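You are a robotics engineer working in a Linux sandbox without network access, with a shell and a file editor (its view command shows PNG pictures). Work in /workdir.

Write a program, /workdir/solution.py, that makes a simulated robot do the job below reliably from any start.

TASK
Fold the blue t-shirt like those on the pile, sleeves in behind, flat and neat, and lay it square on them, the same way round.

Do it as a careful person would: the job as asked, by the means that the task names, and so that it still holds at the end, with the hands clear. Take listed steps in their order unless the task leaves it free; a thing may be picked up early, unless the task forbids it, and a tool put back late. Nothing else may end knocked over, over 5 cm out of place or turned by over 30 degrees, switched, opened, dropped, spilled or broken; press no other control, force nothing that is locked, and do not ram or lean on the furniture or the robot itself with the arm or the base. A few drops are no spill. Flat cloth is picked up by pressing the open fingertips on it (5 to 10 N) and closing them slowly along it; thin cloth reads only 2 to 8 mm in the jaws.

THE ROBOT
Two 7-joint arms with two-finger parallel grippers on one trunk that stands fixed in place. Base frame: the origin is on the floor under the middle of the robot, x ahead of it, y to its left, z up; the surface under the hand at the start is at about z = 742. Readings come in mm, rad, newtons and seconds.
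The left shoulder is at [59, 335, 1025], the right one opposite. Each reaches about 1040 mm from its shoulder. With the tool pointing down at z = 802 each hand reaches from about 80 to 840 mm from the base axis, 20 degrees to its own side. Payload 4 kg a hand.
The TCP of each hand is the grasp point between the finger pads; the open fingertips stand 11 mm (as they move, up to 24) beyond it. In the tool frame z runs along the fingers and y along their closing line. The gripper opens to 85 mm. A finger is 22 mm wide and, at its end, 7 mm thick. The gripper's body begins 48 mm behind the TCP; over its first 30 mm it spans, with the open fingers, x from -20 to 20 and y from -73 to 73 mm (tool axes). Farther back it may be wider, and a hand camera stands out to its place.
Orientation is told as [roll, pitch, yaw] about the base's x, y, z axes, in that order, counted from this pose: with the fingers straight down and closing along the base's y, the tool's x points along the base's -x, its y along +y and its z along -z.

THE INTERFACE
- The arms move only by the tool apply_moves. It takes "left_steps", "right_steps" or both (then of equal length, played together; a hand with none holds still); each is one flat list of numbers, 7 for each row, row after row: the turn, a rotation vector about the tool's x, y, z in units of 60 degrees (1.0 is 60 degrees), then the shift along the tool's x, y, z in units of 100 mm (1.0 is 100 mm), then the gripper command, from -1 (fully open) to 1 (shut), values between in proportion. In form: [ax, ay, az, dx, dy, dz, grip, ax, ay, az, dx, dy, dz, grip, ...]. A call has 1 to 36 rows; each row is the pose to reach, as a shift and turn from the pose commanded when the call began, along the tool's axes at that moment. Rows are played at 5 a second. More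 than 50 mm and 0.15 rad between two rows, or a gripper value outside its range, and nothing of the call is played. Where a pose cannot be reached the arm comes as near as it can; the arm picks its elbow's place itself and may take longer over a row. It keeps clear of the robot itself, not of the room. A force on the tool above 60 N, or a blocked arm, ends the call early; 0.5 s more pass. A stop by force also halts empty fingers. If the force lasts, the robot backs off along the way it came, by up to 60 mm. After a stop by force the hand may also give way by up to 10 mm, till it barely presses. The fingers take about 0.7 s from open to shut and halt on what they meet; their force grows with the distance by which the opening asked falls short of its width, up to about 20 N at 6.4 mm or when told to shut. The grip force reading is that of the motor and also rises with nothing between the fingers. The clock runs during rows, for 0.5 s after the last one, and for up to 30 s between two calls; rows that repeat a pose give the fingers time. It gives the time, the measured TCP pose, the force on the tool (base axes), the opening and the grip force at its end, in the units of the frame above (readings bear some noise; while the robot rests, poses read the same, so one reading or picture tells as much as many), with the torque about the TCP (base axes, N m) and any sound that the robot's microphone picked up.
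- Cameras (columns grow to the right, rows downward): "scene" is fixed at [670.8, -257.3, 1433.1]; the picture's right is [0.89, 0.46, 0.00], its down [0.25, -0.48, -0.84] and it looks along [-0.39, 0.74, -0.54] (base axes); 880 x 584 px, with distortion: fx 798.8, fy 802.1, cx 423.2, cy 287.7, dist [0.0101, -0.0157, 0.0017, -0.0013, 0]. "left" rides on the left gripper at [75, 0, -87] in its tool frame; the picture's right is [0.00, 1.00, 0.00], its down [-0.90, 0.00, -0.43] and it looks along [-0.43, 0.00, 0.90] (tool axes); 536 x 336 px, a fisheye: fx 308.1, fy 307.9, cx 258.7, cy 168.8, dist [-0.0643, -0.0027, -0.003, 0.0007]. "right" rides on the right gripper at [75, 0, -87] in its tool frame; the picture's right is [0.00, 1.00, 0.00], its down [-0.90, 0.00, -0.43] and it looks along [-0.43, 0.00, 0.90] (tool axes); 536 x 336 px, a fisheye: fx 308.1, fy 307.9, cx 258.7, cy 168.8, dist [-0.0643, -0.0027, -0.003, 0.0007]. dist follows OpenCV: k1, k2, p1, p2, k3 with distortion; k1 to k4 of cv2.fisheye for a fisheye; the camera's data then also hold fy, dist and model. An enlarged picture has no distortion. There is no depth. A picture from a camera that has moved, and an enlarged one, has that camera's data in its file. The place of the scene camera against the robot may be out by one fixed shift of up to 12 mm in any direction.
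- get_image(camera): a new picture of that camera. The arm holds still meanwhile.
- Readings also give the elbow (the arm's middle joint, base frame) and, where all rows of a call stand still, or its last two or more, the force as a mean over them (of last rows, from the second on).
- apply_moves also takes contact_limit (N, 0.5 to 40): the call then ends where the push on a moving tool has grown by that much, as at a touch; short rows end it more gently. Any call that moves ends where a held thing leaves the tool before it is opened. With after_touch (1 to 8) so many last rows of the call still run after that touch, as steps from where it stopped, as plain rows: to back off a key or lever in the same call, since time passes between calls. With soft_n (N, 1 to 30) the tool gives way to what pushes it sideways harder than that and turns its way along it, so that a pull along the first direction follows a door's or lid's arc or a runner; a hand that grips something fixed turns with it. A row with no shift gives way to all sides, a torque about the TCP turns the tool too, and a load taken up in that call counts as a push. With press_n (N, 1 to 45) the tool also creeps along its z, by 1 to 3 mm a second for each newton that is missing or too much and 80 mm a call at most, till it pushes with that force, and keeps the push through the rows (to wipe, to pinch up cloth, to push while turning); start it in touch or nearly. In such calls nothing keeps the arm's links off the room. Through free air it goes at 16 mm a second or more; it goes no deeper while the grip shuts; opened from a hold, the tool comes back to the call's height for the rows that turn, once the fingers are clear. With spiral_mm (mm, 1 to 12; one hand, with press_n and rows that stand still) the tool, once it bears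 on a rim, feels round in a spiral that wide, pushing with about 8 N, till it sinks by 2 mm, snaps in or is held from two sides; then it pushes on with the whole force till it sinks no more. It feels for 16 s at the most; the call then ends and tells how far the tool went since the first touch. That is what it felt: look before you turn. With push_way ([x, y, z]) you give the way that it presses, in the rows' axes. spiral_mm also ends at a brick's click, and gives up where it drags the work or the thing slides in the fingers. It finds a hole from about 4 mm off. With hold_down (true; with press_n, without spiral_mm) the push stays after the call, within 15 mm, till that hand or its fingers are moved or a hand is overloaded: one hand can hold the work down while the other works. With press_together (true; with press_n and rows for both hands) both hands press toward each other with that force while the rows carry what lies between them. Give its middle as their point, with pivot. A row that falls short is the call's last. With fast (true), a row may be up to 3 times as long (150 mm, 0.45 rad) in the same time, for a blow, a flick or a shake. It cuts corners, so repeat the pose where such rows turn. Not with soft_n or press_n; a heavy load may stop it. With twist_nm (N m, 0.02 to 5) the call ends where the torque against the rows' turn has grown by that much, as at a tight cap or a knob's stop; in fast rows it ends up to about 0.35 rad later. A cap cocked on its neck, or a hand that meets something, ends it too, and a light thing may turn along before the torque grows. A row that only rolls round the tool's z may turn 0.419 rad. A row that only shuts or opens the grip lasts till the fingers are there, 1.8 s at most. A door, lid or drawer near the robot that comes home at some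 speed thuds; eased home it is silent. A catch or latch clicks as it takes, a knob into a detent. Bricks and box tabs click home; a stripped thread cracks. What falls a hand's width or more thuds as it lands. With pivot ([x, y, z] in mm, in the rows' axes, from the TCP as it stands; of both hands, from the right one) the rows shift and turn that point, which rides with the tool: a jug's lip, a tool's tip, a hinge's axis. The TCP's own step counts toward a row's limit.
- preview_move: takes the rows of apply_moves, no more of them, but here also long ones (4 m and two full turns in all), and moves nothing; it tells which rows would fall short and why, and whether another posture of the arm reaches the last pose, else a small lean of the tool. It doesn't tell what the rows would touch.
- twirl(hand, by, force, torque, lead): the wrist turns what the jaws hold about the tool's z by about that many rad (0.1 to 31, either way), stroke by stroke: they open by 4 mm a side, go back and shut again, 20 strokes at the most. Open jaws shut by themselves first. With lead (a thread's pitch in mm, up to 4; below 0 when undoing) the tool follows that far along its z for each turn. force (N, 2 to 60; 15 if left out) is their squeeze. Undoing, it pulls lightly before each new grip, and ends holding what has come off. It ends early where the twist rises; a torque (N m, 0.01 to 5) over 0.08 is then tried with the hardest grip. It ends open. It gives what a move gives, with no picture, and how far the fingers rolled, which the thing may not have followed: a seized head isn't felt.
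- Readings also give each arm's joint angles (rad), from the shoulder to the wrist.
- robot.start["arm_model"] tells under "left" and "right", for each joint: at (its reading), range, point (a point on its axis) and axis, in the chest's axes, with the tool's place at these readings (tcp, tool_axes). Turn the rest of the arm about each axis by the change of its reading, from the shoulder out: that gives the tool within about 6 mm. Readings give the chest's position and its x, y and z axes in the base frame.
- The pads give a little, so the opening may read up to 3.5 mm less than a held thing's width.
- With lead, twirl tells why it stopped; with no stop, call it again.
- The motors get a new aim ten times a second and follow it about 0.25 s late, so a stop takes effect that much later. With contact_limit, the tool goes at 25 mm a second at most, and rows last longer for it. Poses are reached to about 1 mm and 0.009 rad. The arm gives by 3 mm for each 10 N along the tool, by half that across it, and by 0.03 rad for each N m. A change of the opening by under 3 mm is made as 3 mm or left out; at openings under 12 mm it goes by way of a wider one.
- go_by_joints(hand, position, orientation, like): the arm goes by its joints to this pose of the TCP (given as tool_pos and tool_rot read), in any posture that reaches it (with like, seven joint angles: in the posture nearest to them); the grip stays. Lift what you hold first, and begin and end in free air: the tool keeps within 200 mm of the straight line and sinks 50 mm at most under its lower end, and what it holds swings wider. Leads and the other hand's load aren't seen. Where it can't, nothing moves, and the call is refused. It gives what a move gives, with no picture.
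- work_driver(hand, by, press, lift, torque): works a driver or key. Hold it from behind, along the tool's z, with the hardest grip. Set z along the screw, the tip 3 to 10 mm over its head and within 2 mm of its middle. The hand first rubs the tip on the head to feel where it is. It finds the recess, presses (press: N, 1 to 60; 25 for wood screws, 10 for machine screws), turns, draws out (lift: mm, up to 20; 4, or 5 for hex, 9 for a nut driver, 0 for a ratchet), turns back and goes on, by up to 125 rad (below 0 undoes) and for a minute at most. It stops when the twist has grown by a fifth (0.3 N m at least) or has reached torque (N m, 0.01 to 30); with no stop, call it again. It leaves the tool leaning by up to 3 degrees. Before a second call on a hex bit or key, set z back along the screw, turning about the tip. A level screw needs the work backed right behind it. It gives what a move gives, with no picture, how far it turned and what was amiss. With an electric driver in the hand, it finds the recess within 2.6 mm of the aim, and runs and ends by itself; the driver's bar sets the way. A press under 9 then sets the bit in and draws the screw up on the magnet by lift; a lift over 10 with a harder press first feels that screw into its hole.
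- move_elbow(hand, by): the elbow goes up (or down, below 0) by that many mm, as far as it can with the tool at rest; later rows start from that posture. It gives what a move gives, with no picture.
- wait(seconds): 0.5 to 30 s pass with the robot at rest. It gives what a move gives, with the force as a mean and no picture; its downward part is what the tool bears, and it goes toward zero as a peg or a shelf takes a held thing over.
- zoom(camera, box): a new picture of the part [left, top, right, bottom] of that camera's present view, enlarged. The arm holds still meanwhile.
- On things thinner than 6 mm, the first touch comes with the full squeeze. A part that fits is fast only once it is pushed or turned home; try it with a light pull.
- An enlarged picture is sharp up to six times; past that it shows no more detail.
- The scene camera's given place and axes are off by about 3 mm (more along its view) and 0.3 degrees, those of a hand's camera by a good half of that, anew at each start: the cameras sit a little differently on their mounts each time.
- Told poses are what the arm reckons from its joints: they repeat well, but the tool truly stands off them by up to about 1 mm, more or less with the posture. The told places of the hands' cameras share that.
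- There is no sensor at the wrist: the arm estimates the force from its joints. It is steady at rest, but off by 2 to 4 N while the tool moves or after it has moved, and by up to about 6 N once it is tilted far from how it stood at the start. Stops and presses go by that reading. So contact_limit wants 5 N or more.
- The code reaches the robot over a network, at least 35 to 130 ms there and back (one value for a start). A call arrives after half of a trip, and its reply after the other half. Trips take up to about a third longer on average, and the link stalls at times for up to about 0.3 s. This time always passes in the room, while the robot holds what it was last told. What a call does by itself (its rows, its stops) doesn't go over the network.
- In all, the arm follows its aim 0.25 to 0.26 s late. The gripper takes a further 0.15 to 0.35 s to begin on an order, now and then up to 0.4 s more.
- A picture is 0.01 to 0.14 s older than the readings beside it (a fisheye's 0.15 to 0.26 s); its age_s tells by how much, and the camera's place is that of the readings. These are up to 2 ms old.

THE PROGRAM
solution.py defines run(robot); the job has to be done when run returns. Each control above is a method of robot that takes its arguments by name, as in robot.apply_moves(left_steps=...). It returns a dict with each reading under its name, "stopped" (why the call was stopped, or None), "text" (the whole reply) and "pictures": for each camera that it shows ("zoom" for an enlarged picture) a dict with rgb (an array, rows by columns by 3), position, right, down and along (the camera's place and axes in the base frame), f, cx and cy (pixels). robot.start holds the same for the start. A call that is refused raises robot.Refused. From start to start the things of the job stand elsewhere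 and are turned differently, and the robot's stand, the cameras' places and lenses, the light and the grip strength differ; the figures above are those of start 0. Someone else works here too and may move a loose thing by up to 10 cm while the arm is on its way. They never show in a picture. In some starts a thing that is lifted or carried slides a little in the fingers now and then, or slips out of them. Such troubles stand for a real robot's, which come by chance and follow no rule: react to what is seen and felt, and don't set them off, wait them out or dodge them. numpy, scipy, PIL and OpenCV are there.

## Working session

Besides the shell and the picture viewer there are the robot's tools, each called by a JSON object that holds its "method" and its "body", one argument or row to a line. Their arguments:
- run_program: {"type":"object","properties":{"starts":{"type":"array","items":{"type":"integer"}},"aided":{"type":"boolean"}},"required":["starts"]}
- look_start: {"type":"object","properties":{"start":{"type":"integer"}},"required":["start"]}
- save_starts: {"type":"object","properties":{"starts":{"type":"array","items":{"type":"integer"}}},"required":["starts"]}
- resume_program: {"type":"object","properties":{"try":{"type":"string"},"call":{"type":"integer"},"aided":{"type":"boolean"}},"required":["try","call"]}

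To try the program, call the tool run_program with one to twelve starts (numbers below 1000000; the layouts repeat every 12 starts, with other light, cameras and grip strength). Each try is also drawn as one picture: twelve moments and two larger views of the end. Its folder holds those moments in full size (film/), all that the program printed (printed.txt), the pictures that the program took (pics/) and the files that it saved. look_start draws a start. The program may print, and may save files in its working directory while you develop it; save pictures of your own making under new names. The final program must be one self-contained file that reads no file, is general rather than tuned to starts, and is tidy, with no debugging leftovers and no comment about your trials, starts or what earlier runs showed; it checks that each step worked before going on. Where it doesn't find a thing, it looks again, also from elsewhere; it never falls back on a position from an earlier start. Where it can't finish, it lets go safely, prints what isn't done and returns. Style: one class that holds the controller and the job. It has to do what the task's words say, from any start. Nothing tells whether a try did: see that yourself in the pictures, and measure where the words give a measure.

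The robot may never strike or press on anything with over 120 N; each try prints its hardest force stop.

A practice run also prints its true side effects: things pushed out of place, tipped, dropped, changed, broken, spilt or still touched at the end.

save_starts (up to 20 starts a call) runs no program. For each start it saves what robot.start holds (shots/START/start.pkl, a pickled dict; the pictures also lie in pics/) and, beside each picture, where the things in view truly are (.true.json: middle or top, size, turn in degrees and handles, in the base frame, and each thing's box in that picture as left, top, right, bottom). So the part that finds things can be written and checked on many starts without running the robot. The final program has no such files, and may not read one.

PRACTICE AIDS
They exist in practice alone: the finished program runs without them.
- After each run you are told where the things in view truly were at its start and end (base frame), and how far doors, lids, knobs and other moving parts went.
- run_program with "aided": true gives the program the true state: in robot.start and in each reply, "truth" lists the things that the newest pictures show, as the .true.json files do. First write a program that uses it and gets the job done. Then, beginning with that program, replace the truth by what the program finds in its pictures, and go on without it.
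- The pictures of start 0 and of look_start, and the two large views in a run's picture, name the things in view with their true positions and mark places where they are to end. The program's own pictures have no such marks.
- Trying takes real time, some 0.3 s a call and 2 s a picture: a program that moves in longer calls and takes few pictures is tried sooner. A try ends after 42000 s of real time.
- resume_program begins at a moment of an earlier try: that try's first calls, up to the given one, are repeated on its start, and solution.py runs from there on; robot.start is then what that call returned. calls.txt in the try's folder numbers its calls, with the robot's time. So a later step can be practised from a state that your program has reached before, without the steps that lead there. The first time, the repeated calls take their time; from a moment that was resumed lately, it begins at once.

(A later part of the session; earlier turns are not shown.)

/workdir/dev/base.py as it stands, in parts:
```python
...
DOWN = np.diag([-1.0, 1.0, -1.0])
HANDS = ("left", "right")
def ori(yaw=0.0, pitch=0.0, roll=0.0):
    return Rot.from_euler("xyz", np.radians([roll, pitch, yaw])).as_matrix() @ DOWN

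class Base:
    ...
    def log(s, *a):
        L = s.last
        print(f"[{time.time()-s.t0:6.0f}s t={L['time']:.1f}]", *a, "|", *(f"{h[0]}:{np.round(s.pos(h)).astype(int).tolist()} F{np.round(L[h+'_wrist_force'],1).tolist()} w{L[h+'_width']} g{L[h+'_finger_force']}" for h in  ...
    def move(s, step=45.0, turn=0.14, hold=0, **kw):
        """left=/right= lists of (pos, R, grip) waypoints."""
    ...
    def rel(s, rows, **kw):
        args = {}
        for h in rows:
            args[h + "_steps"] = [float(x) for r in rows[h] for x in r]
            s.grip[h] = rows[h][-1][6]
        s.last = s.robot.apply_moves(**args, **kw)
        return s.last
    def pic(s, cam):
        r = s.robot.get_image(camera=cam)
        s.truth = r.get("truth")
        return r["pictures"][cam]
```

{"method": "run_program", "body": {
  "starts": [2],
  "aided": true
}}

```text
start 2: the program ran to its end; ended at 18 s after 12 calls; force stops 0; side effects: none; picture: runs/002_start2/film.png
truly, at the start (base frame, mm): blue t-shirt middle [411.0, 185.0, 783.0], its own corners (two of the hem, then the upper outer ends) [[290.0, 262.0, 744.0], [416.0, 203.0, 743.0], [308.0, 132.0, 745.0], [363.0, 279.0, 743.0]], the middle of its top edge [544.0, 141.0, 751.0], 13% lying open; folded blue t-shirt middle [428.0, -248.0, 771.0], turned -84.0 degrees; folded blue t-shirt middle [433.0, -250.0, 751.0], turned -87.0 degrees
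truly, at the end (base frame, mm): blue t-shirt middle [411.0, 185.0, 783.0], its own corners (two of the hem, then the upper outer ends) [[290.0, 262.0, 744.0], [416.0, 203.0, 743.0], [308.0, 132.0, 745.0], [363.0, 279.0, 743.0]], the middle of its top edge [544.0, 141.0, 751.0], 13% lying open; folded blue t-shirt middle [428.0, -248.0, 771.0], turned -84.0 degrees; folded blue t-shirt middle [433.0, -250.0, 751.0], turned -87.0 degrees
axes: [[1.0, 0.0, 0.0], [0.0, 1.0, 0.0], [0.0, 0.0, 1.0]] [] dict_keys(['stopped', 'text', 'time', 'left_tool_pos', 'left_tool_rot', 'left_wrist_force', 'left_torque', 'left_width', 'left_finger_force', 'left_joint angles', 'left_elbow', 'left hand out of reach, approached as far as the arm can', 'right_tool_pos', 'right_tool_rot', 'right_wrist_force', 'right_torque', 'right_width', 'right_finger_force', 'right_joint angles', 'right_elbow', "left joints allow a turn about the tool's z of", "right joints allow a turn about the tool's z of", 'chest position', 'chest axes', 'truth', 'pictures'])
[     8s t=2.8] up | l:[452, 349, 1263] F[0.0, 0.5, -0.3] w85.2 g0.0 r:[440, -221, 1268] F[-0.1, 1.0, -0.9] w85.2 g0.1 None
[    10s t=2.8] pic | l:[452, 349, 1263] F[0.0, 0.5, -0.3] w85.2 g0.0 r:[440, -221, 1268] F[-0.1, 1.0, -0.9] w85.2 g0.1 None
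[    12s t=2.8] pic | l:[452, 349, 1263] F[0.0, 0.5, -0.3] w85.2 g0.0 r:[440, -221, 1268] F[-0.1, 1.0, -0.9] w85.2 g0.1 None
[    21s t=5.7] over | l:[483, 258, 1100] F[-0.4, 0.3, 0.1] w85.2 g0.0 r:[440, -221, 1268] F[0.2, 0.0, -1.2] w85.2 g0.1 None
[    26s t=7.4] over | l:[509, 183, 903] F[-1.0, -1.2, 1.1] w85.2 g0.1 r:[440, -221, 1268] F[0.1, -1.0, -0.5] w85.2 g0.0 None
[    29s t=8.8] touch | l:[509, 177, 884] F[-1.1, 1.2, 1.4] w85.2 g0.1 r:[440, -221, 1267] F[-0.1, -0.9, -0.6] w85.2 g0.0 None
[    40s t=12.8] closed | l:[509, 178, 869] F[-1.2, 0.5, 0.6] w0.0 g18.0 r:[440, -221, 1267] F[0.0, -0.9, -0.6] w85.2 g0.0 None
[    45s t=13.7] lift | l:[509, 176, 888] F[-1.1, 0.8, -0.1] w0.0 g18.1 r:[440, -221, 1267] F[0.5, -1.9, -1.0] w85.2 g0.0 None
[    57s t=18.2] look | l:[509, 176, 888] F[-0.5, 0.0, 0.3] w0.0 g17.4 r:[448, -326, 1094] F[1.3, -4.7, 0.1] w85.2 g0.1 None
[    62s t=18.2] pics | l:[509, 176, 888] F[-0.5, 0.0, 0.3] w0.0 g17.4 r:[448, -326, 1094] F[1.3, -4.7, 0.1] w85.2 g0.1 None
[{'name': 'blue t-shirt', 'centre': [411.0, 185.0, 783.0], 'corners': [[547.0, 148.0, 744.0], [446.0, 300.0, 749.0], [286.0, 261.0, 755.0], [369.0, 79.0, 771.0]], 'top_z': 883.0, 'own_corners': [[290.0, 262.0, 744.0], [416.0, 203.0, 743.0], [308.0, 132.0, 745.0], [363.0, 279.0, 743.0]], 'lies_open': 0.13, 'neck': [544.0, 141.0, 751.0]}, {'name': 'folded blue t-shirt', 'centre': [428.0, -248.0, 771.0], 'size': [286.0, 372.0, 20.0], 'yaw': -84.0, 'tilt': 0, 'foot_top_z': [762.0, 781.0]}, {'name': 'folded blue t-shirt', 'centre': [433.0, -250.0, 751.0], 'size': [286.0, 372.0, 20.0], 'yaw': -87.0, 'tilt': 0, 'foot_top_z': [738.0, 764.0]}]
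```

```bash
cd /workdir; ls runs runs/002_start2 runs/002_start2/*/; head -c 3000 runs/002_start2/printed.txt; cat runs/002_start2/calls.txt | cut -c1-600
```

```text
runs:
002_start2

runs/002_start2:
calls.txt
film
film.png
pics
printed.txt
solution.py

runs/002_start2/film/:
00_0s.png
01_0s.png
02_6s.png
03_6s.png
04_13s.png
05_13s.png
06_18s.png
07_18s.png
08_18s.png
09_18s.png
10_18s.png
11_18s.png

runs/002_start2/pics/:
000_left.json
000_left.png
000_right.json
000_right.png
000_scene.json
000_scene.png
002_left.json
002_left.png
003_right.json
003_right.png
013_right.json
013_right.png
014_scene.json
014_scene.png
015_left.json
015_left.png
/workdir/runs/002_start2
{'blue t-shirt': {'name': 'blue t-shirt', 'centre': [411.0, 185.0, 783.0], 'corners': [[547.0, 148.0, 744.0], [446.0, 300.0, 749.0], [286.0, 261.0, 755.0], [369.0, 79.0, 771.0]], 'top_z': 883.0, 'own_corners': [[290.0, 262.0, 744.0], [416.0, 203.0, 743.0], [308.0, 132.0, 745.0], [363.0, 279.0, 743.0]], 'lies_open': 0.13, 'neck': [544.0, 141.0, 751.0]}, 'folded blue t-shirt': {'name': 'folded blue t-shirt', 'centre': [433.0, -250.0, 751.0], 'size': [286.0, 372.0, 20.0], 'yaw': -87.0, 'tilt': 0, 'foot_top_z': [738.0, 764.0]}}
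[     0s t=0.0] start | l:[460, 426, 1108] F[0.0, 0.0, 0.0] w85.2 g0.0 r:[376, -15, 1053] F[0.0, 0.0, 0.0] w85.2 g0.1 None
time: 2.8
left_tool_pos: [451.9, 349.2, 1263.4]
left_tool_rot: [-0.002, 0.003, 0.0]
left_wrist_force: [0.0, 0.5, -0.3]
left_torque: [-0.23, -0.05, 0.03]
left_width: 85.2
left_finger_force: 0.0
left_joint angles: [0.274, 0.283, 0.56, 0.841, -0.169, 2.056, -2.951]
left_elbow: [178.2, 303.0, 1428.0]
left hand out of reach, approached as far as the arm can: row 7 (row 7: joint 6 at its end (1 is at the shoulder); short by 15.0 mm and 0.0 rad)
right_tool_pos: [439.7, -221.1, 1267.5]
right_tool_rot: [0.007, -0.009, 0.0]
right_wrist_force: [-0.1, 1.0, -0.9]
right_torque: [-0.19, -0.1, -0.1]
right_width: 85.2
right_finger_force: 0.1
right_joint angles: [0.319, 0.272, 0.082, 0.812, -0.03, 2.047, 2.885]
right_elbow: [170.0, -299.2, 1429.9]
left joints allow a turn about the tool's z of: [6.283, 0.0]
right joints allow a turn about the tool's z of: [0.0, 0.0]
chest position: [0.0, 0.1, 1024.8]
chest axes: [[1.0, 0.0, 0.0], [0.0, 1.0, 0.0], [0.0, 0.0, 1.0]] [] dict_keys(['stopped', 'text', 'time', 'left_tool_pos', 'left_tool_rot', 'left_wrist_force', 'left_torque', 'left_width', 'left_finger_force', 'left_joint angles', 'left_elbow', 'left hand out of reach, approached as far as the arm can', 'right_tool_pos', 'right_tool_rot', 'right_wrist_force', 'right_torque', 'right_width', 'right_finger_force', 'right_joint angles', 'right_elbow', "left joints allow a turn about the tool's z of", "right joints allow a turn about the tool's z of", 'chest position', 'chest axes', 'truth', 'pictures'])
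[     8s t=2.8] up | l:[452, 349, 1263] F[0.0, 0.5, -0.3] w85.2 g0.0 r:[440, -221, 1268] F[-0.1, 1.0, -0.9] w85.2 g0.1 None
[    10s t=2.8] pic | l:[452, 349, 1263] F[0.0, 0.5, -0.3] w85.2 g0.0 r:[440, -221, 1268] F[-0.1, 1.0, -0.9] w85.2 g0.1 None
[    12s t=2.8] pic | l:[452, 349, 1263] F[0.0, 0.5, -0.3] w85.2 g0.0 r:[440, -221, 1268] F[-0.1, 1.0, -0.9] w85.2 g0.1 None
[    21s t=5.7] over | l:[483, 258, 1100] F[-0.4, 0.3, 0.1] w85.2 g0.0 r:[440, -221, 1268] F[0.2, 0.0, -1.2] w85.2 g0.1 None
[    26s t=7.4] over | l:[509, 183, 903] F[-1.0, -1.2, 1.1] w85.2 g0.1 r:[440, -221, 1268] F[0.1, -1.0, -0.5] w85.2 g0.0 None
[    29s t=8.8] touch | l:[509, 177, 884] F[-1.1, 1.2, 1.4] w85.2 g0.1 r:[440, -221, 1267] F[-0.1, -0.9, -0.6] w85.2 g0.0 None
[    40s t=12.8] closed | l:[509, 178, 869] F[-1.2, 0.5, 0.6] w0.0 g1 2.8 s apply_moves
2 2.9 s get_image
3 2.9 s get_image
4 5.7 s apply_moves
5 7.4 s apply_moves
6 8.8 s apply_moves
7 12.8 s apply_moves
8 13.7 s apply_moves
9 18.2 s apply_moves
10 18.2 s get_image
11 18.3 s get_image
12 18.4 s get_image
```

View /workdir/runs/002_start2/film.png

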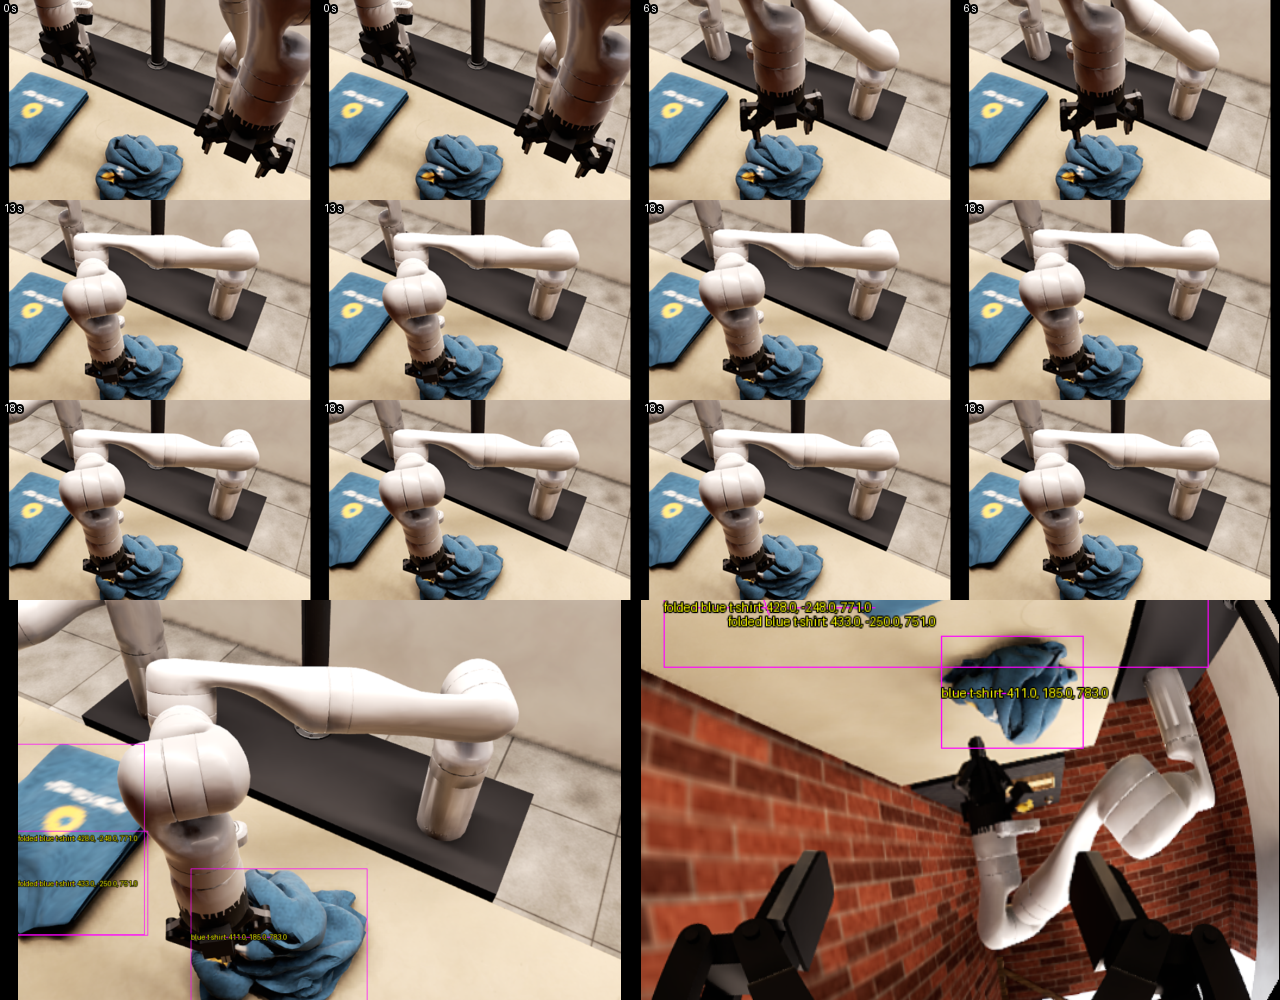

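```bash
cd /workdir; cat > dev/kin.py <<'E'
import numpy as np
from scipy.spatial.transform import Rotation as Rot
class Arm:
    def __init__(s, model, chest):
        s.at = np.array(model["at"]); s.lo, s.hi = np.array(model["range"]).T
        s.point = np.array(model["point"]) + chest; s.axis = np.array(model["axis"])
        s.axis /= np.linalg.norm(s.axis, axis=1)[:, None]
        s.tcp = np.array(model["tcp"]) + chest; s.R = np.array(model["tool_axes"]).T
        s.K = np.array([np.cross(np.eye(3), a) for a in s.axis]); s.K2 = s.K @ s.K
    def fk(s, q):
        d = q - s.at
        E = np.eye(3) + np.sin(d)[:, None, None] * s.K + (1 - np.cos(d))[:, None, None] * s.K2
        R, t = np.eye(3), np.zeros(3); P = np.empty((7, 3)); A = np.empty((7, 3))
        for i in range(7):
            P[i] = R @ s.point[i] + t; A[i] = R @ s.axis[i]
            R = R @ E[i]; t = P[i] - R @ s.point[i]
        return R @ s.tcp + t, R @ s.R, P, A
    def ik(s, p, R, q, margin=0.03, iters=60):
        q = np.array(q, float)
        for _ in range(iters):
            p1, R1, P, A = s.fk(q)
            e = np.r_[(p - p1) / 300, Rot.from_matrix(R @ R1.T).as_rotvec()]
            n = np.linalg.norm(e)
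            if n < 1e-3: break
            J = np.vstack([np.cross(A, p1 - P).T / 300, A.T])
            dq = J.T @ np.linalg.solve(J @ J.T + 1e-3 * np.eye(6), e * min(1, 0.5 / n))
            q = np.clip(q + dq, s.lo + margin, s.hi - margin)
        return q, n
E
cat > dev/k1.py <<'E'
import pickle,numpy as np,sys
sys.path.insert(0,'dev')
from kin import *; from base import *
np.set_printoptions(precision=2,suppress=True)
for st in (0,7):
  d=pickle.load(open(f'shots/{st}/start.pkl','rb'))
  for h in HANDS:
    a=Arm(d['arm_model'][h],np.array(d['chest position']))
    p,R,P,A=a.fk(np.zeros(7)); print(h,p,R,np.hstack([P,A]),sep='\n')
for st in range(20):
  d=pickle.load(open(f'shots/{st}/start.pkl','rb'));print(d['left_joint angles'],d['right_joint angles'],d['left_tool_rot'])
E
python3 dev/k1.py
```

```text
left
[  59.95  328.64 2069.41]
[[-1. -0.  0.]
 [ 0. -1. -0.]
 [ 0. -0.  1.]]
[[  59.9   330.    896.4     0.      0.     -1.  ]
 [  59.94  335.41 1024.8     0.      1.      0.  ]
 [  59.93  341.76 1235.17    0.      0.      1.  ]
 [  59.9   335.41 1445.55    0.      1.     -0.  ]
 [  59.92  329.07 1653.97   -0.     -0.      1.  ]
 [  59.94  328.8  1759.91   -0.      1.      0.  ]
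 [  59.93  328.66 1927.31    0.     -0.      1.  ]]
right
[  59.99 -328.67 2069.38]
[[-1.  0. -0.]
 [-0. -1.  0.]
 [-0.  0.  1.]]
[[  59.9  -330.    896.4     0.      0.      1.  ]
 [  59.88 -335.39 1024.8    -0.      1.      0.  ]
 [  59.89 -341.71 1235.22   -0.     -0.     -1.  ]
 [  59.94 -335.35 1445.59    0.      1.     -0.  ]
 [  59.95 -328.98 1653.96    0.     -0.     -1.  ]
 [  60.   -328.84 1759.88   -0.      1.     -0.  ]
 [  59.97 -328.67 1927.28    0.     -0.     -1.  ]]
left
[  59.65  328.37 2069.47]
[[-1.  0.  0.]
 [-0. -1. -0.]
 [ 0. -0.  1.]]
[[  59.7   329.8   896.4     0.      0.     -1.  ]
 [  59.65  335.21 1024.8     0.      1.      0.  ]
 [  59.71  341.59 1235.15    0.      0.      1.  ]
 [  59.71  335.14 1445.6    -0.      1.      0.  ]
 [  59.72  328.82 1654.01    0.     -0.      1.  ]
 [  59.73  328.59 1759.97   -0.      1.      0.  ]
 [  59.67  328.41 1927.47    0.     -0.      1.  ]]
right
[  59.86 -328.84 2069.45]
[[-1. -0.  0.]
 [ 0. -1.  0.]
 [ 0.  0.  1.]]
[[  59.7  -330.2   896.4     0.      0.      1.  ]
 [  59.74 -335.58 1024.8     0.      1.      0.  ]
 [  59.73 -341.97 1235.19   -0.     -0.     -1.  ]
 [  59.73 -335.6  1445.52   -0.      1.     -0.  ]
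 [  59.74 -329.16 1653.98   -0.     -0.     -1.  ]
 [  59.79 -329.   1759.95    0.      1.      0.  ]
 [  59.86 -328.84 1927.35   -0.     -0.     -1.  ]]
[-0.213, 0.489, 0.616, 1.162, -0.274, 1.571, -2.37] [0.867, 0.37, 0.065, 1.248, -0.023, 1.524, 2.339] [0.0, 0.0, 0.0]
[0.915, 0.429, 0.091, 1.365, -0.038, 1.347, 2.318] [-0.946, -0.103, -0.41, 1.71, -0.04, 1.525, -2.602] [-0.002, -0.002, 0.0]
[0.534, 0.344, 1.126, 1.415, -0.309, 1.573, -2.574] [0.756, 0.333, -0.037, 1.429, 0.012, 1.379, 2.349] [0.001, 0.0, 0.0]
[-0.194, 0.386, 0.552, 1.375, -0.201, 1.436, -2.4] [0.878, 0.414, 0.03, 1.237, -0.012, 1.487, 2.292] [0.0, 0.0, -0.002]
[0.161, 0.286, -0.422, 1.319, 0.117, 1.559, 2.573] [-0.609, 0.346, -1.297, 1.503, 0.333, 1.541, 2.461] [0.0, 0.0, 0.0]
[0.061, 0.195, 0.527, 1.541, -0.099, 1.431, -2.67] [0.852, 0.421, 0.005, 1.375, -0.002, 1.346, 2.295] [0.0, 0.0, 0.0]
[2.267, -0.738, 1.295, 1.468, 0.735, 1.827, 2.311] [0.279, 0.347, -0.374, 1.22, 0.126, 1.597, 2.512] [-0.003, -0.002, 0.0]
[0.065, 0.307, -0.532, 1.48, 0.157, 1.396, 2.539] [-0.62, 0.588, -1.264, 1.585, 0.567, 1.389, 2.442] [0.0, -0.002, -0.002]
[0.604, 0.435, 1.218, 1.4, -0.407, 1.583, -2.564] [0.728, 0.274, -0.017, 1.377, 0.005, 1.492, 2.395] [-0.002, 0.0, -0.002]
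[0.845, 0.63, 0.141, 0.815, -0.084, 1.702, 2.4] [0.148, 0.246, 0.881, 1.401, -0.188, 1.581, -2.426] [0.0, 0.0, 0.0]
[-0.569, 0.436, -1.014, 1.602, 0.38, 1.314, 2.642] [0.291, 0.363, -0.384, 1.208, 0.133, 1.593, 2.494] [0.0, -0.002, -0.001]
[-0.194, 0.485, 0.529, 1.374, -0.244, 1.347, -2.416] [0.843, 0.442, -0.003, 1.459, 0.002, 1.241, 2.293] [0.0, 0.0, 0.0]
[-0.279, 0.431, 0.517, 1.363, -0.211, 1.401, -2.349] [0.874, 0.429, 0.012, 1.311, -0.007, 1.4, 2.281] [0.0, 0.0, 0.0]
[0.545, 0.803, -0.354, 0.635, 0.257, 1.731, 2.388] [0.143, 0.159, 0.667, 1.475, -0.098, 1.541, -2.62] [0.0, 0.0, 0.0]
[0.401, 0.504, 1.176, 1.365, -0.464, 1.567, -2.414] [0.421, 0.412, -0.276, 1.208, 0.108, 1.534, 2.463] [-0.002, -0.002, 0.0]
[-0.365, 0.456, 0.436, 1.353, -0.19, 1.374, -2.342] [0.901, 0.485, 0.017, 1.384, -0.009, 1.271, 2.258] [0.0, 0.0, 0.0]
[0.237, 0.353, -0.429, 1.279, 0.145, 1.539, 2.494] [-0.672, 0.569, -1.304, 1.567, 0.552, 1.429, 2.471] [0.0, 0.0, 0.0]
[-0.272, 0.042, 0.291, 1.798, -0.012, 1.306, -2.574] [0.824, 0.642, 0.056, 0.846, -0.033, 1.653, 2.36] [0.0, 0.0, 0.0]
[-0.136, 0.264, -0.354, 1.461, 0.093, 1.435, 2.922] [0.099, 0.305, -0.518, 1.349, 0.148, 1.527, 2.538] [0.0, 0.0, 0.0]
[0.251, 0.36, -0.429, 1.234, 0.147, 1.578, 2.487] [-0.55, 0.37, -1.271, 1.504, 0.353, 1.524, 2.426] [0.0, 0.0, -0.002]
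```

```bash
cd /workdir; cat >> dev/base.py <<'E'
    def arm(s, h):
        if not hasattr(s, "arms"):
            import pickle
            d = pickle.load(open("/workdir/shots/0/start.pkl", "rb"))
            s.arms = {k: Arm(d["arm_model"][k], np.array(d["chest position"])) for k in HANDS}
        return s.arms[h]
    def posture(s, h, p, R):
        a = s.arm(h); p = np.array(p, float)
        sg = 1 if h == "left" else -1
        w = p - 310 * R[:, 2]
        az = np.arctan2(w[1] - sg * 330, w[0] - 60)
        best = None
        for q3 in (0, 0.7, -0.7):
            for q5, q6 in ((0, 1.2), (1.5, 1.2), (-1.5, 1.2), (0, -1.0)):
                q, n = a.ik(p, R, [-sg * az + q3, 0.5, q3, 1.4, q5, q6, 0])
                c = 100 * n + 0.3 * q[2] ** 2 + 0.15 * q[4] ** 2 + 0.05 * q[6] ** 2 + 0.1 * q[0] ** 2
                if best is None or c < best[0]: best = (c, q, n)
        return best[1], best[2]
    def jump(s, h, p, R):
        q, n = s.posture(h, p, R)
        if n > 0.01: print("no ik", h, p, n)
        s.last = s.robot.go_by_joints(hand=h, position=[float(x) for x in p], orientation=[float(x) for x in Rot.from_matrix(R @ DOWN).as_euler("xyz")], like=[float(x) for x in q])
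        s.log("jump", h, s.last[h + "_joint angles"])
    def short(s):
        return [(k, v) for k, v in s.last.items() if "reach" in k]
E
sed -i 's/L.get("stopped"), flush/L.get("stopped"), s.short() or "", flush/' dev/base.py
cat > dev/e1.py <<'E'
def run(robot):
    b = Base(robot)
    T = {t["name"]: t for t in robot.start["truth"]}
    b.log("start")
    b.jump("left", [520, 400, 1330], ori(180, 25)); b.jump("right", [520, -200, 1330], ori(180, 25))
    b.pic("left"); b.pic("right"); b.log("pic")
    n = np.array(T["blue t-shirt"]["neck"])
    p = n + [-20, 0, 0]
    b.move(left=[([p[0], p[1], 950], ori(180))]); b.log("over"); b.pic("left")
    b.move(left=[([p[0], p[1], 800],)]); b.log("over")
    b.move(left=[([p[0], p[1], 745],)], contact_limit=7); b.log("touch"); b.pic("left")
    b.rel({"left": [[0,0,0,0,0,0,g] for g in list(np.linspace(-1,1,12))+[1,1]]}, press_n=7); b.log("closed"); b.pic("left")
    b.move(left=[([p[0], p[1], 1150],),([560, 200, 1550],ori(180,70))]); b.log("lift")
    b.jump("right", [500, -300, 1150], ori(240, 90))
    b.pic("right"); b.pic("scene"); b.pic("left"); b.log("pics"); print(b.truth)
E
cat dev/kin.py dev/base.py dev/e1.py > solution.py
```

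```text
(no output)
```

{"method": "run_program", "body": {
  "starts": [2],
  "aided": true
}}

```text
start 2: the program ran to its end; ended at 61 s after 16 calls; force stops 0; side effects: ws shirt is still touched; picture: runs/003_start2/film.png
truly, at the start (base frame, mm): blue t-shirt middle [411.0, 185.0, 783.0], its own corners (two of the hem, then the upper outer ends) [[290.0, 262.0, 744.0], [416.0, 203.0, 743.0], [308.0, 132.0, 745.0], [363.0, 279.0, 743.0]], the middle of its top edge [544.0, 141.0, 751.0], 13% lying open; folded blue t-shirt middle [428.0, -248.0, 771.0], turned -84.0 degrees; folded blue t-shirt middle [433.0, -250.0, 751.0], turned -87.0 degrees
truly, at the end (base frame, mm): blue t-shirt middle [548.0, 200.0, 1285.0], its own corners (two of the hem, then the upper outer ends) [[563.0, 202.0, 957.0], [524.0, 161.0, 971.0], [563.0, 169.0, 1251.0], [619.0, 267.0, 1223.0]], the middle of its top edge [571.0, 198.0, 1549.0], 8% lying open; folded blue t-shirt middle [428.0, -248.0, 771.0], turned -84.0 degrees; folded blue t-shirt middle [433.0, -250.0, 751.0], turned -87.0 degrees
] F[0.0, 0.0, 0.0] w85.2 g0.1 None 
[    26s t=8.8] jump left [-0.023, 0.171, 0.279, 0.826, -0.169, 1.728, 0.222] | l:[520, 400, 1330] F[-2.1, 1.6, -0.9] w85.2 g0.0 r:[376, -15, 1053] F[0.4, -0.3, -0.1] w85.2 g0.0 None 
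[    50s t=17.2] jump right [0.461, 0.223, 0.143, 0.754, 0.11, 1.752, -0.286] | l:[520, 400, 1330] F[-1.9, 1.8, -0.9] w85.2 g0.2 r:[520, -200, 1330] F[-0.4, -0.1, 0.1] w85.2 g0.0 None 
[    54s t=17.2] pic | l:[520, 400, 1330] F[-1.9, 1.8, -0.9] w85.2 g0.2 r:[520, -200, 1330] F[-0.4, -0.1, 0.1] w85.2 g0.0 None 
[    60s t=20.1] over | l:[525, 142, 949] F[-1.1, -0.5, 0.6] w85.2 g0.1 r:[520, -200, 1330] F[0.5, -0.5, -1.4] w85.2 g0.0 None 
[    71s t=21.6] over | l:[524, 142, 800] F[-1.8, 0.2, -0.8] w85.2 g0.0 r:[520, -200, 1330] F[0.9, -0.9, 0.3] w85.2 g0.0 None 
[   140s t=24.3] touch | l:[524, 141, 755] F[-0.6, 0.1, 2.3] w85.2 g0.1 r:[520, -200, 1330] F[0.8, -0.7, -0.8] w85.2 g0.1 stopped in row 2 (left hand): the force on the tool changed by as much as was asked; the commanded pose now lies on the row's line, as far along as the tool got 
[   765s t=45.2] closed | l:[526, 141, 769] F[1.0, 0.2, 7.0] w8.4 g17.7 r:[520, -200, 1330] F[0.7, -0.7, -0.9] w85.2 g0.0 None 
[   941s t=50.4] lift | l:[562, 201, 1546] F[-1.8, -0.6, 0.7] w7.7 g15.7 r:[520, -200, 1330] F[1.0, -0.5, -1.3] w85.2 g0.1 None 
[  1202s t=60.8] jump right [-0.791, 0.459, -0.124, 2.051, 1.724, -1.618, -0.632] | l:[562, 201, 1545] F[-0.2, 0.6, 0.0] w7.7 g16.1 r:[500, -300, 1150] F[2.7, -4.1, 1.7] w85.2 g0.2 None 
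[  1214s t=60.8] pics | l:[562, 201, 1545] F[-0.2, 0.6, 0.0] w7.7 g16.1 r:[500, -300, 1150] F[2.7, -4.1, 1.7] w85.2 g0.2 None 
[{'name': 'blue t-shirt', 'centre': [548.0, 200.0, 1285.0], 'corners': [[636.0, 133.0, 1284.0], [621.0, 268.0, 1263.0], [436.0, 238.0, 1027.0], [556.0, 91.0, 1236.0]], 'top_z': 1557.0, 'own_corners': [[563.0, 202.0, 957.0], [524.0, 161.0, 971.0], [563.0, 169.0, 1251.0], [619.0, 267.0, 1223.0]], 'lies_open': 0.08, 'neck': [571.0, 198.0, 1549.0]}, {'name': 'folded blue t-shirt', 'centre': [428.0, -248.0, 771.0], 'size': [286.0, 372.0, 20.0], 'yaw': -84.0, 'tilt': 0, 'foot_top_z': [762.0, 781.0]}, {'name': 'folded blue t-shirt', 'centre': [433.0, -250.0, 751.0], 'size': [286.0, 372.0, 20.0], 'yaw': -87.0, 'tilt': 0, 'foot_top_z': [738.0, 764.0]}]
```

```bash
cd /workdir; cat runs/003_start2/printed.txt
```

```text
[     0s t=0.0] start | l:[460, 426, 1108] F[0.0, 0.0, 0.0] w85.2 g0.0 r:[376, -15, 1053] F[0.0, 0.0, 0.0] w85.2 g0.1 None 
[    26s t=8.8] jump left [-0.023, 0.171, 0.279, 0.826, -0.169, 1.728, 0.222] | l:[520, 400, 1330] F[-2.1, 1.6, -0.9] w85.2 g0.0 r:[376, -15, 1053] F[0.4, -0.3, -0.1] w85.2 g0.0 None 
[    50s t=17.2] jump right [0.461, 0.223, 0.143, 0.754, 0.11, 1.752, -0.286] | l:[520, 400, 1330] F[-1.9, 1.8, -0.9] w85.2 g0.2 r:[520, -200, 1330] F[-0.4, -0.1, 0.1] w85.2 g0.0 None 
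[    54s t=17.2] pic | l:[520, 400, 1330] F[-1.9, 1.8, -0.9] w85.2 g0.2 r:[520, -200, 1330] F[-0.4, -0.1, 0.1] w85.2 g0.0 None 
[    60s t=20.1] over | l:[525, 142, 949] F[-1.1, -0.5, 0.6] w85.2 g0.1 r:[520, -200, 1330] F[0.5, -0.5, -1.4] w85.2 g0.0 None 
[    71s t=21.6] over | l:[524, 142, 800] F[-1.8, 0.2, -0.8] w85.2 g0.0 r:[520, -200, 1330] F[0.9, -0.9, 0.3] w85.2 g0.0 None 
[   140s t=24.3] touch | l:[524, 141, 755] F[-0.6, 0.1, 2.3] w85.2 g0.1 r:[520, -200, 1330] F[0.8, -0.7, -0.8] w85.2 g0.1 stopped in row 2 (left hand): the force on the tool changed by as much as was asked; the commanded pose now lies on the row's line, as far along as the tool got 
[   765s t=45.2] closed | l:[526, 141, 769] F[1.0, 0.2, 7.0] w8.4 g17.7 r:[520, -200, 1330] F[0.7, -0.7, -0.9] w85.2 g0.0 None 
[   941s t=50.4] lift | l:[562, 201, 1546] F[-1.8, -0.6, 0.7] w7.7 g15.7 r:[520, -200, 1330] F[1.0, -0.5, -1.3] w85.2 g0.1 None 
[  1202s t=60.8] jump right [-0.791, 0.459, -0.124, 2.051, 1.724, -1.618, -0.632] | l:[562, 201, 1545] F[-0.2, 0.6, 0.0] w7.7 g16.1 r:[500, -300, 1150] F[2.7, -4.1, 1.7] w85.2 g0.2 None 
[  1214s t=60.8] pics | l:[562, 201, 1545] F[-0.2, 0.6, 0.0] w7.7 g16.1 r:[500, -300, 1150] F[2.7, -4.1, 1.7] w85.2 g0.2 None 
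[{'name': 'blue t-shirt', 'centre': [548.0, 200.0, 1285.0], 'corners': [[636.0, 133.0, 1284.0], [621.0, 268.0, 1263.0], [436.0, 238.0, 1027.0], [556.0, 91.0, 1236.0]], 'top_z': 1557.0, 'own_corners': [[563.0, 202.0, 957.0], [524.0, 161.0, 971.0], [563.0, 169.0, 1251.0], [619.0, 267.0, 1223.0]], 'lies_open': 0.08, 'neck': [571.0, 198.0, 1549.0]}, {'name': 'folded blue t-shirt', 'centre': [428.0, -248.0, 771.0], 'size': [286.0, 372.0, 20.0], 'yaw': -84.0, 'tilt': 0, 'foot_top_z': [762.0, 781.0]}, {'name': 'folded blue t-shirt', 'centre': [433.0, -250.0, 751.0], 'size': [286.0, 372.0, 20.0], 'yaw': -87.0, 'tilt': 0, 'foot_top_z': [738.0, 764.0]}]
```

View /workdir/runs/003_start2/film.png

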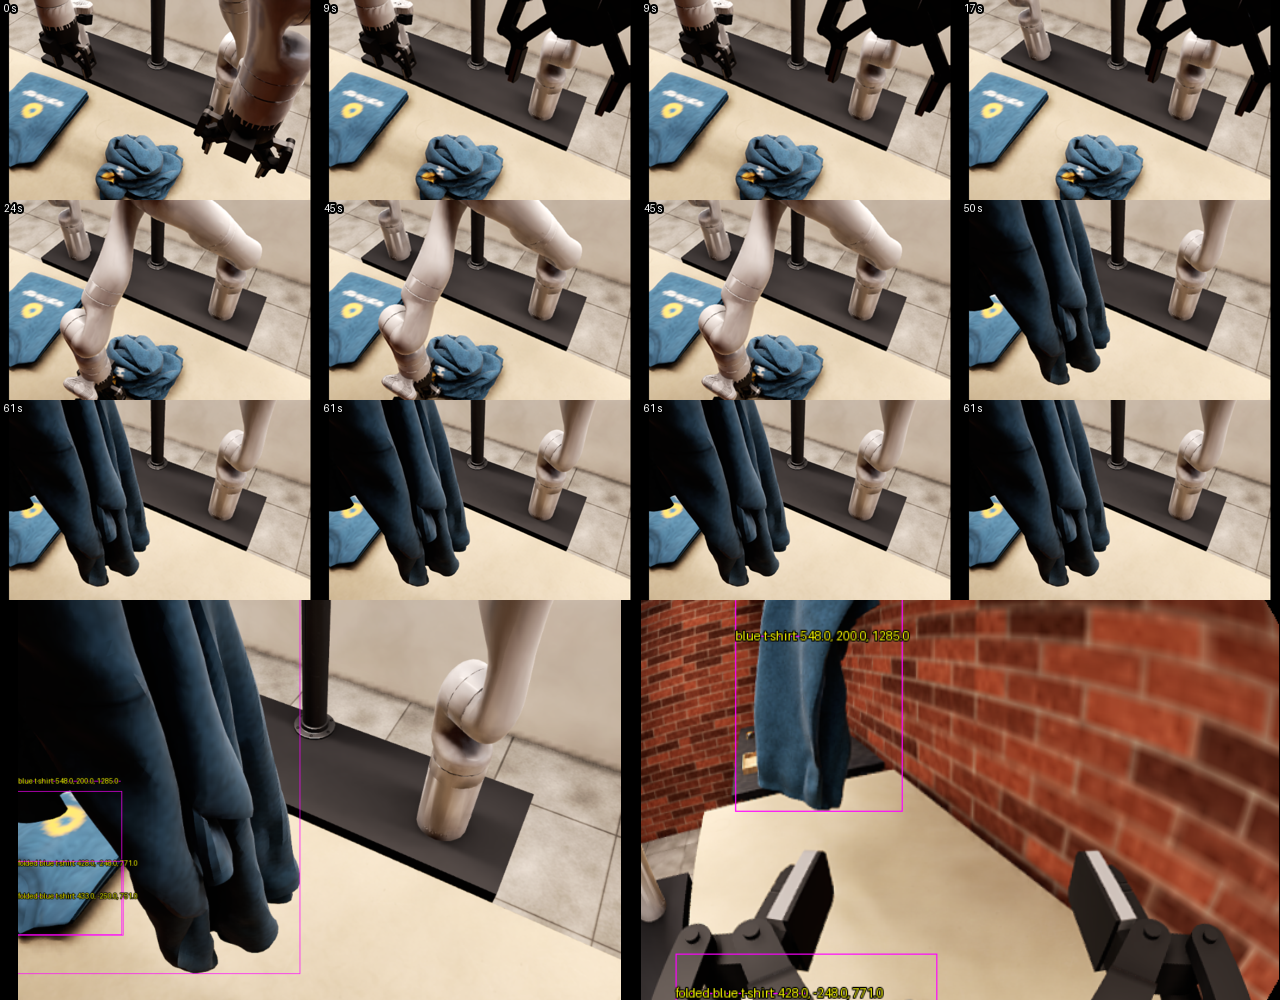

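```bash
cd /workdir; cat > dev/sheet.py <<'E'
import cv2,glob,sys,numpy as np,os
d=sys.argv[1]
if not os.path.isdir(d): d=glob.glob(f'/workdir/runs/{int(d):03d}_*')[0]
lo=int(sys.argv[2]) if len(sys.argv)>2 else 1; hi=int(sys.argv[3]) if len(sys.argv)>3 else 99999
nc=int(sys.argv[4]) if len(sys.argv)>4 else 3
W=1608//nc; H=W*336//536
ims=[]
for f in sorted(glob.glob(d+'/pics/*.png')):
    b=os.path.basename(f)
    if lo<=int(b.split('_')[0])<=hi:
        im=cv2.resize(cv2.imread(f),(W,H),interpolation=cv2.INTER_AREA); cv2.putText(im,b[:-4],(3,15),0,.5,(0,0,255),2); ims.append(im)
while len(ims)%nc: ims.append(ims[0]*0)
cv2.imwrite('/workdir/v/s.png',np.vstack([np.hstack(ims[i:i+nc]) for i in range(0,len(ims),nc)]))
E
python3 dev/sheet.py 3
```

```text
(no output)
```

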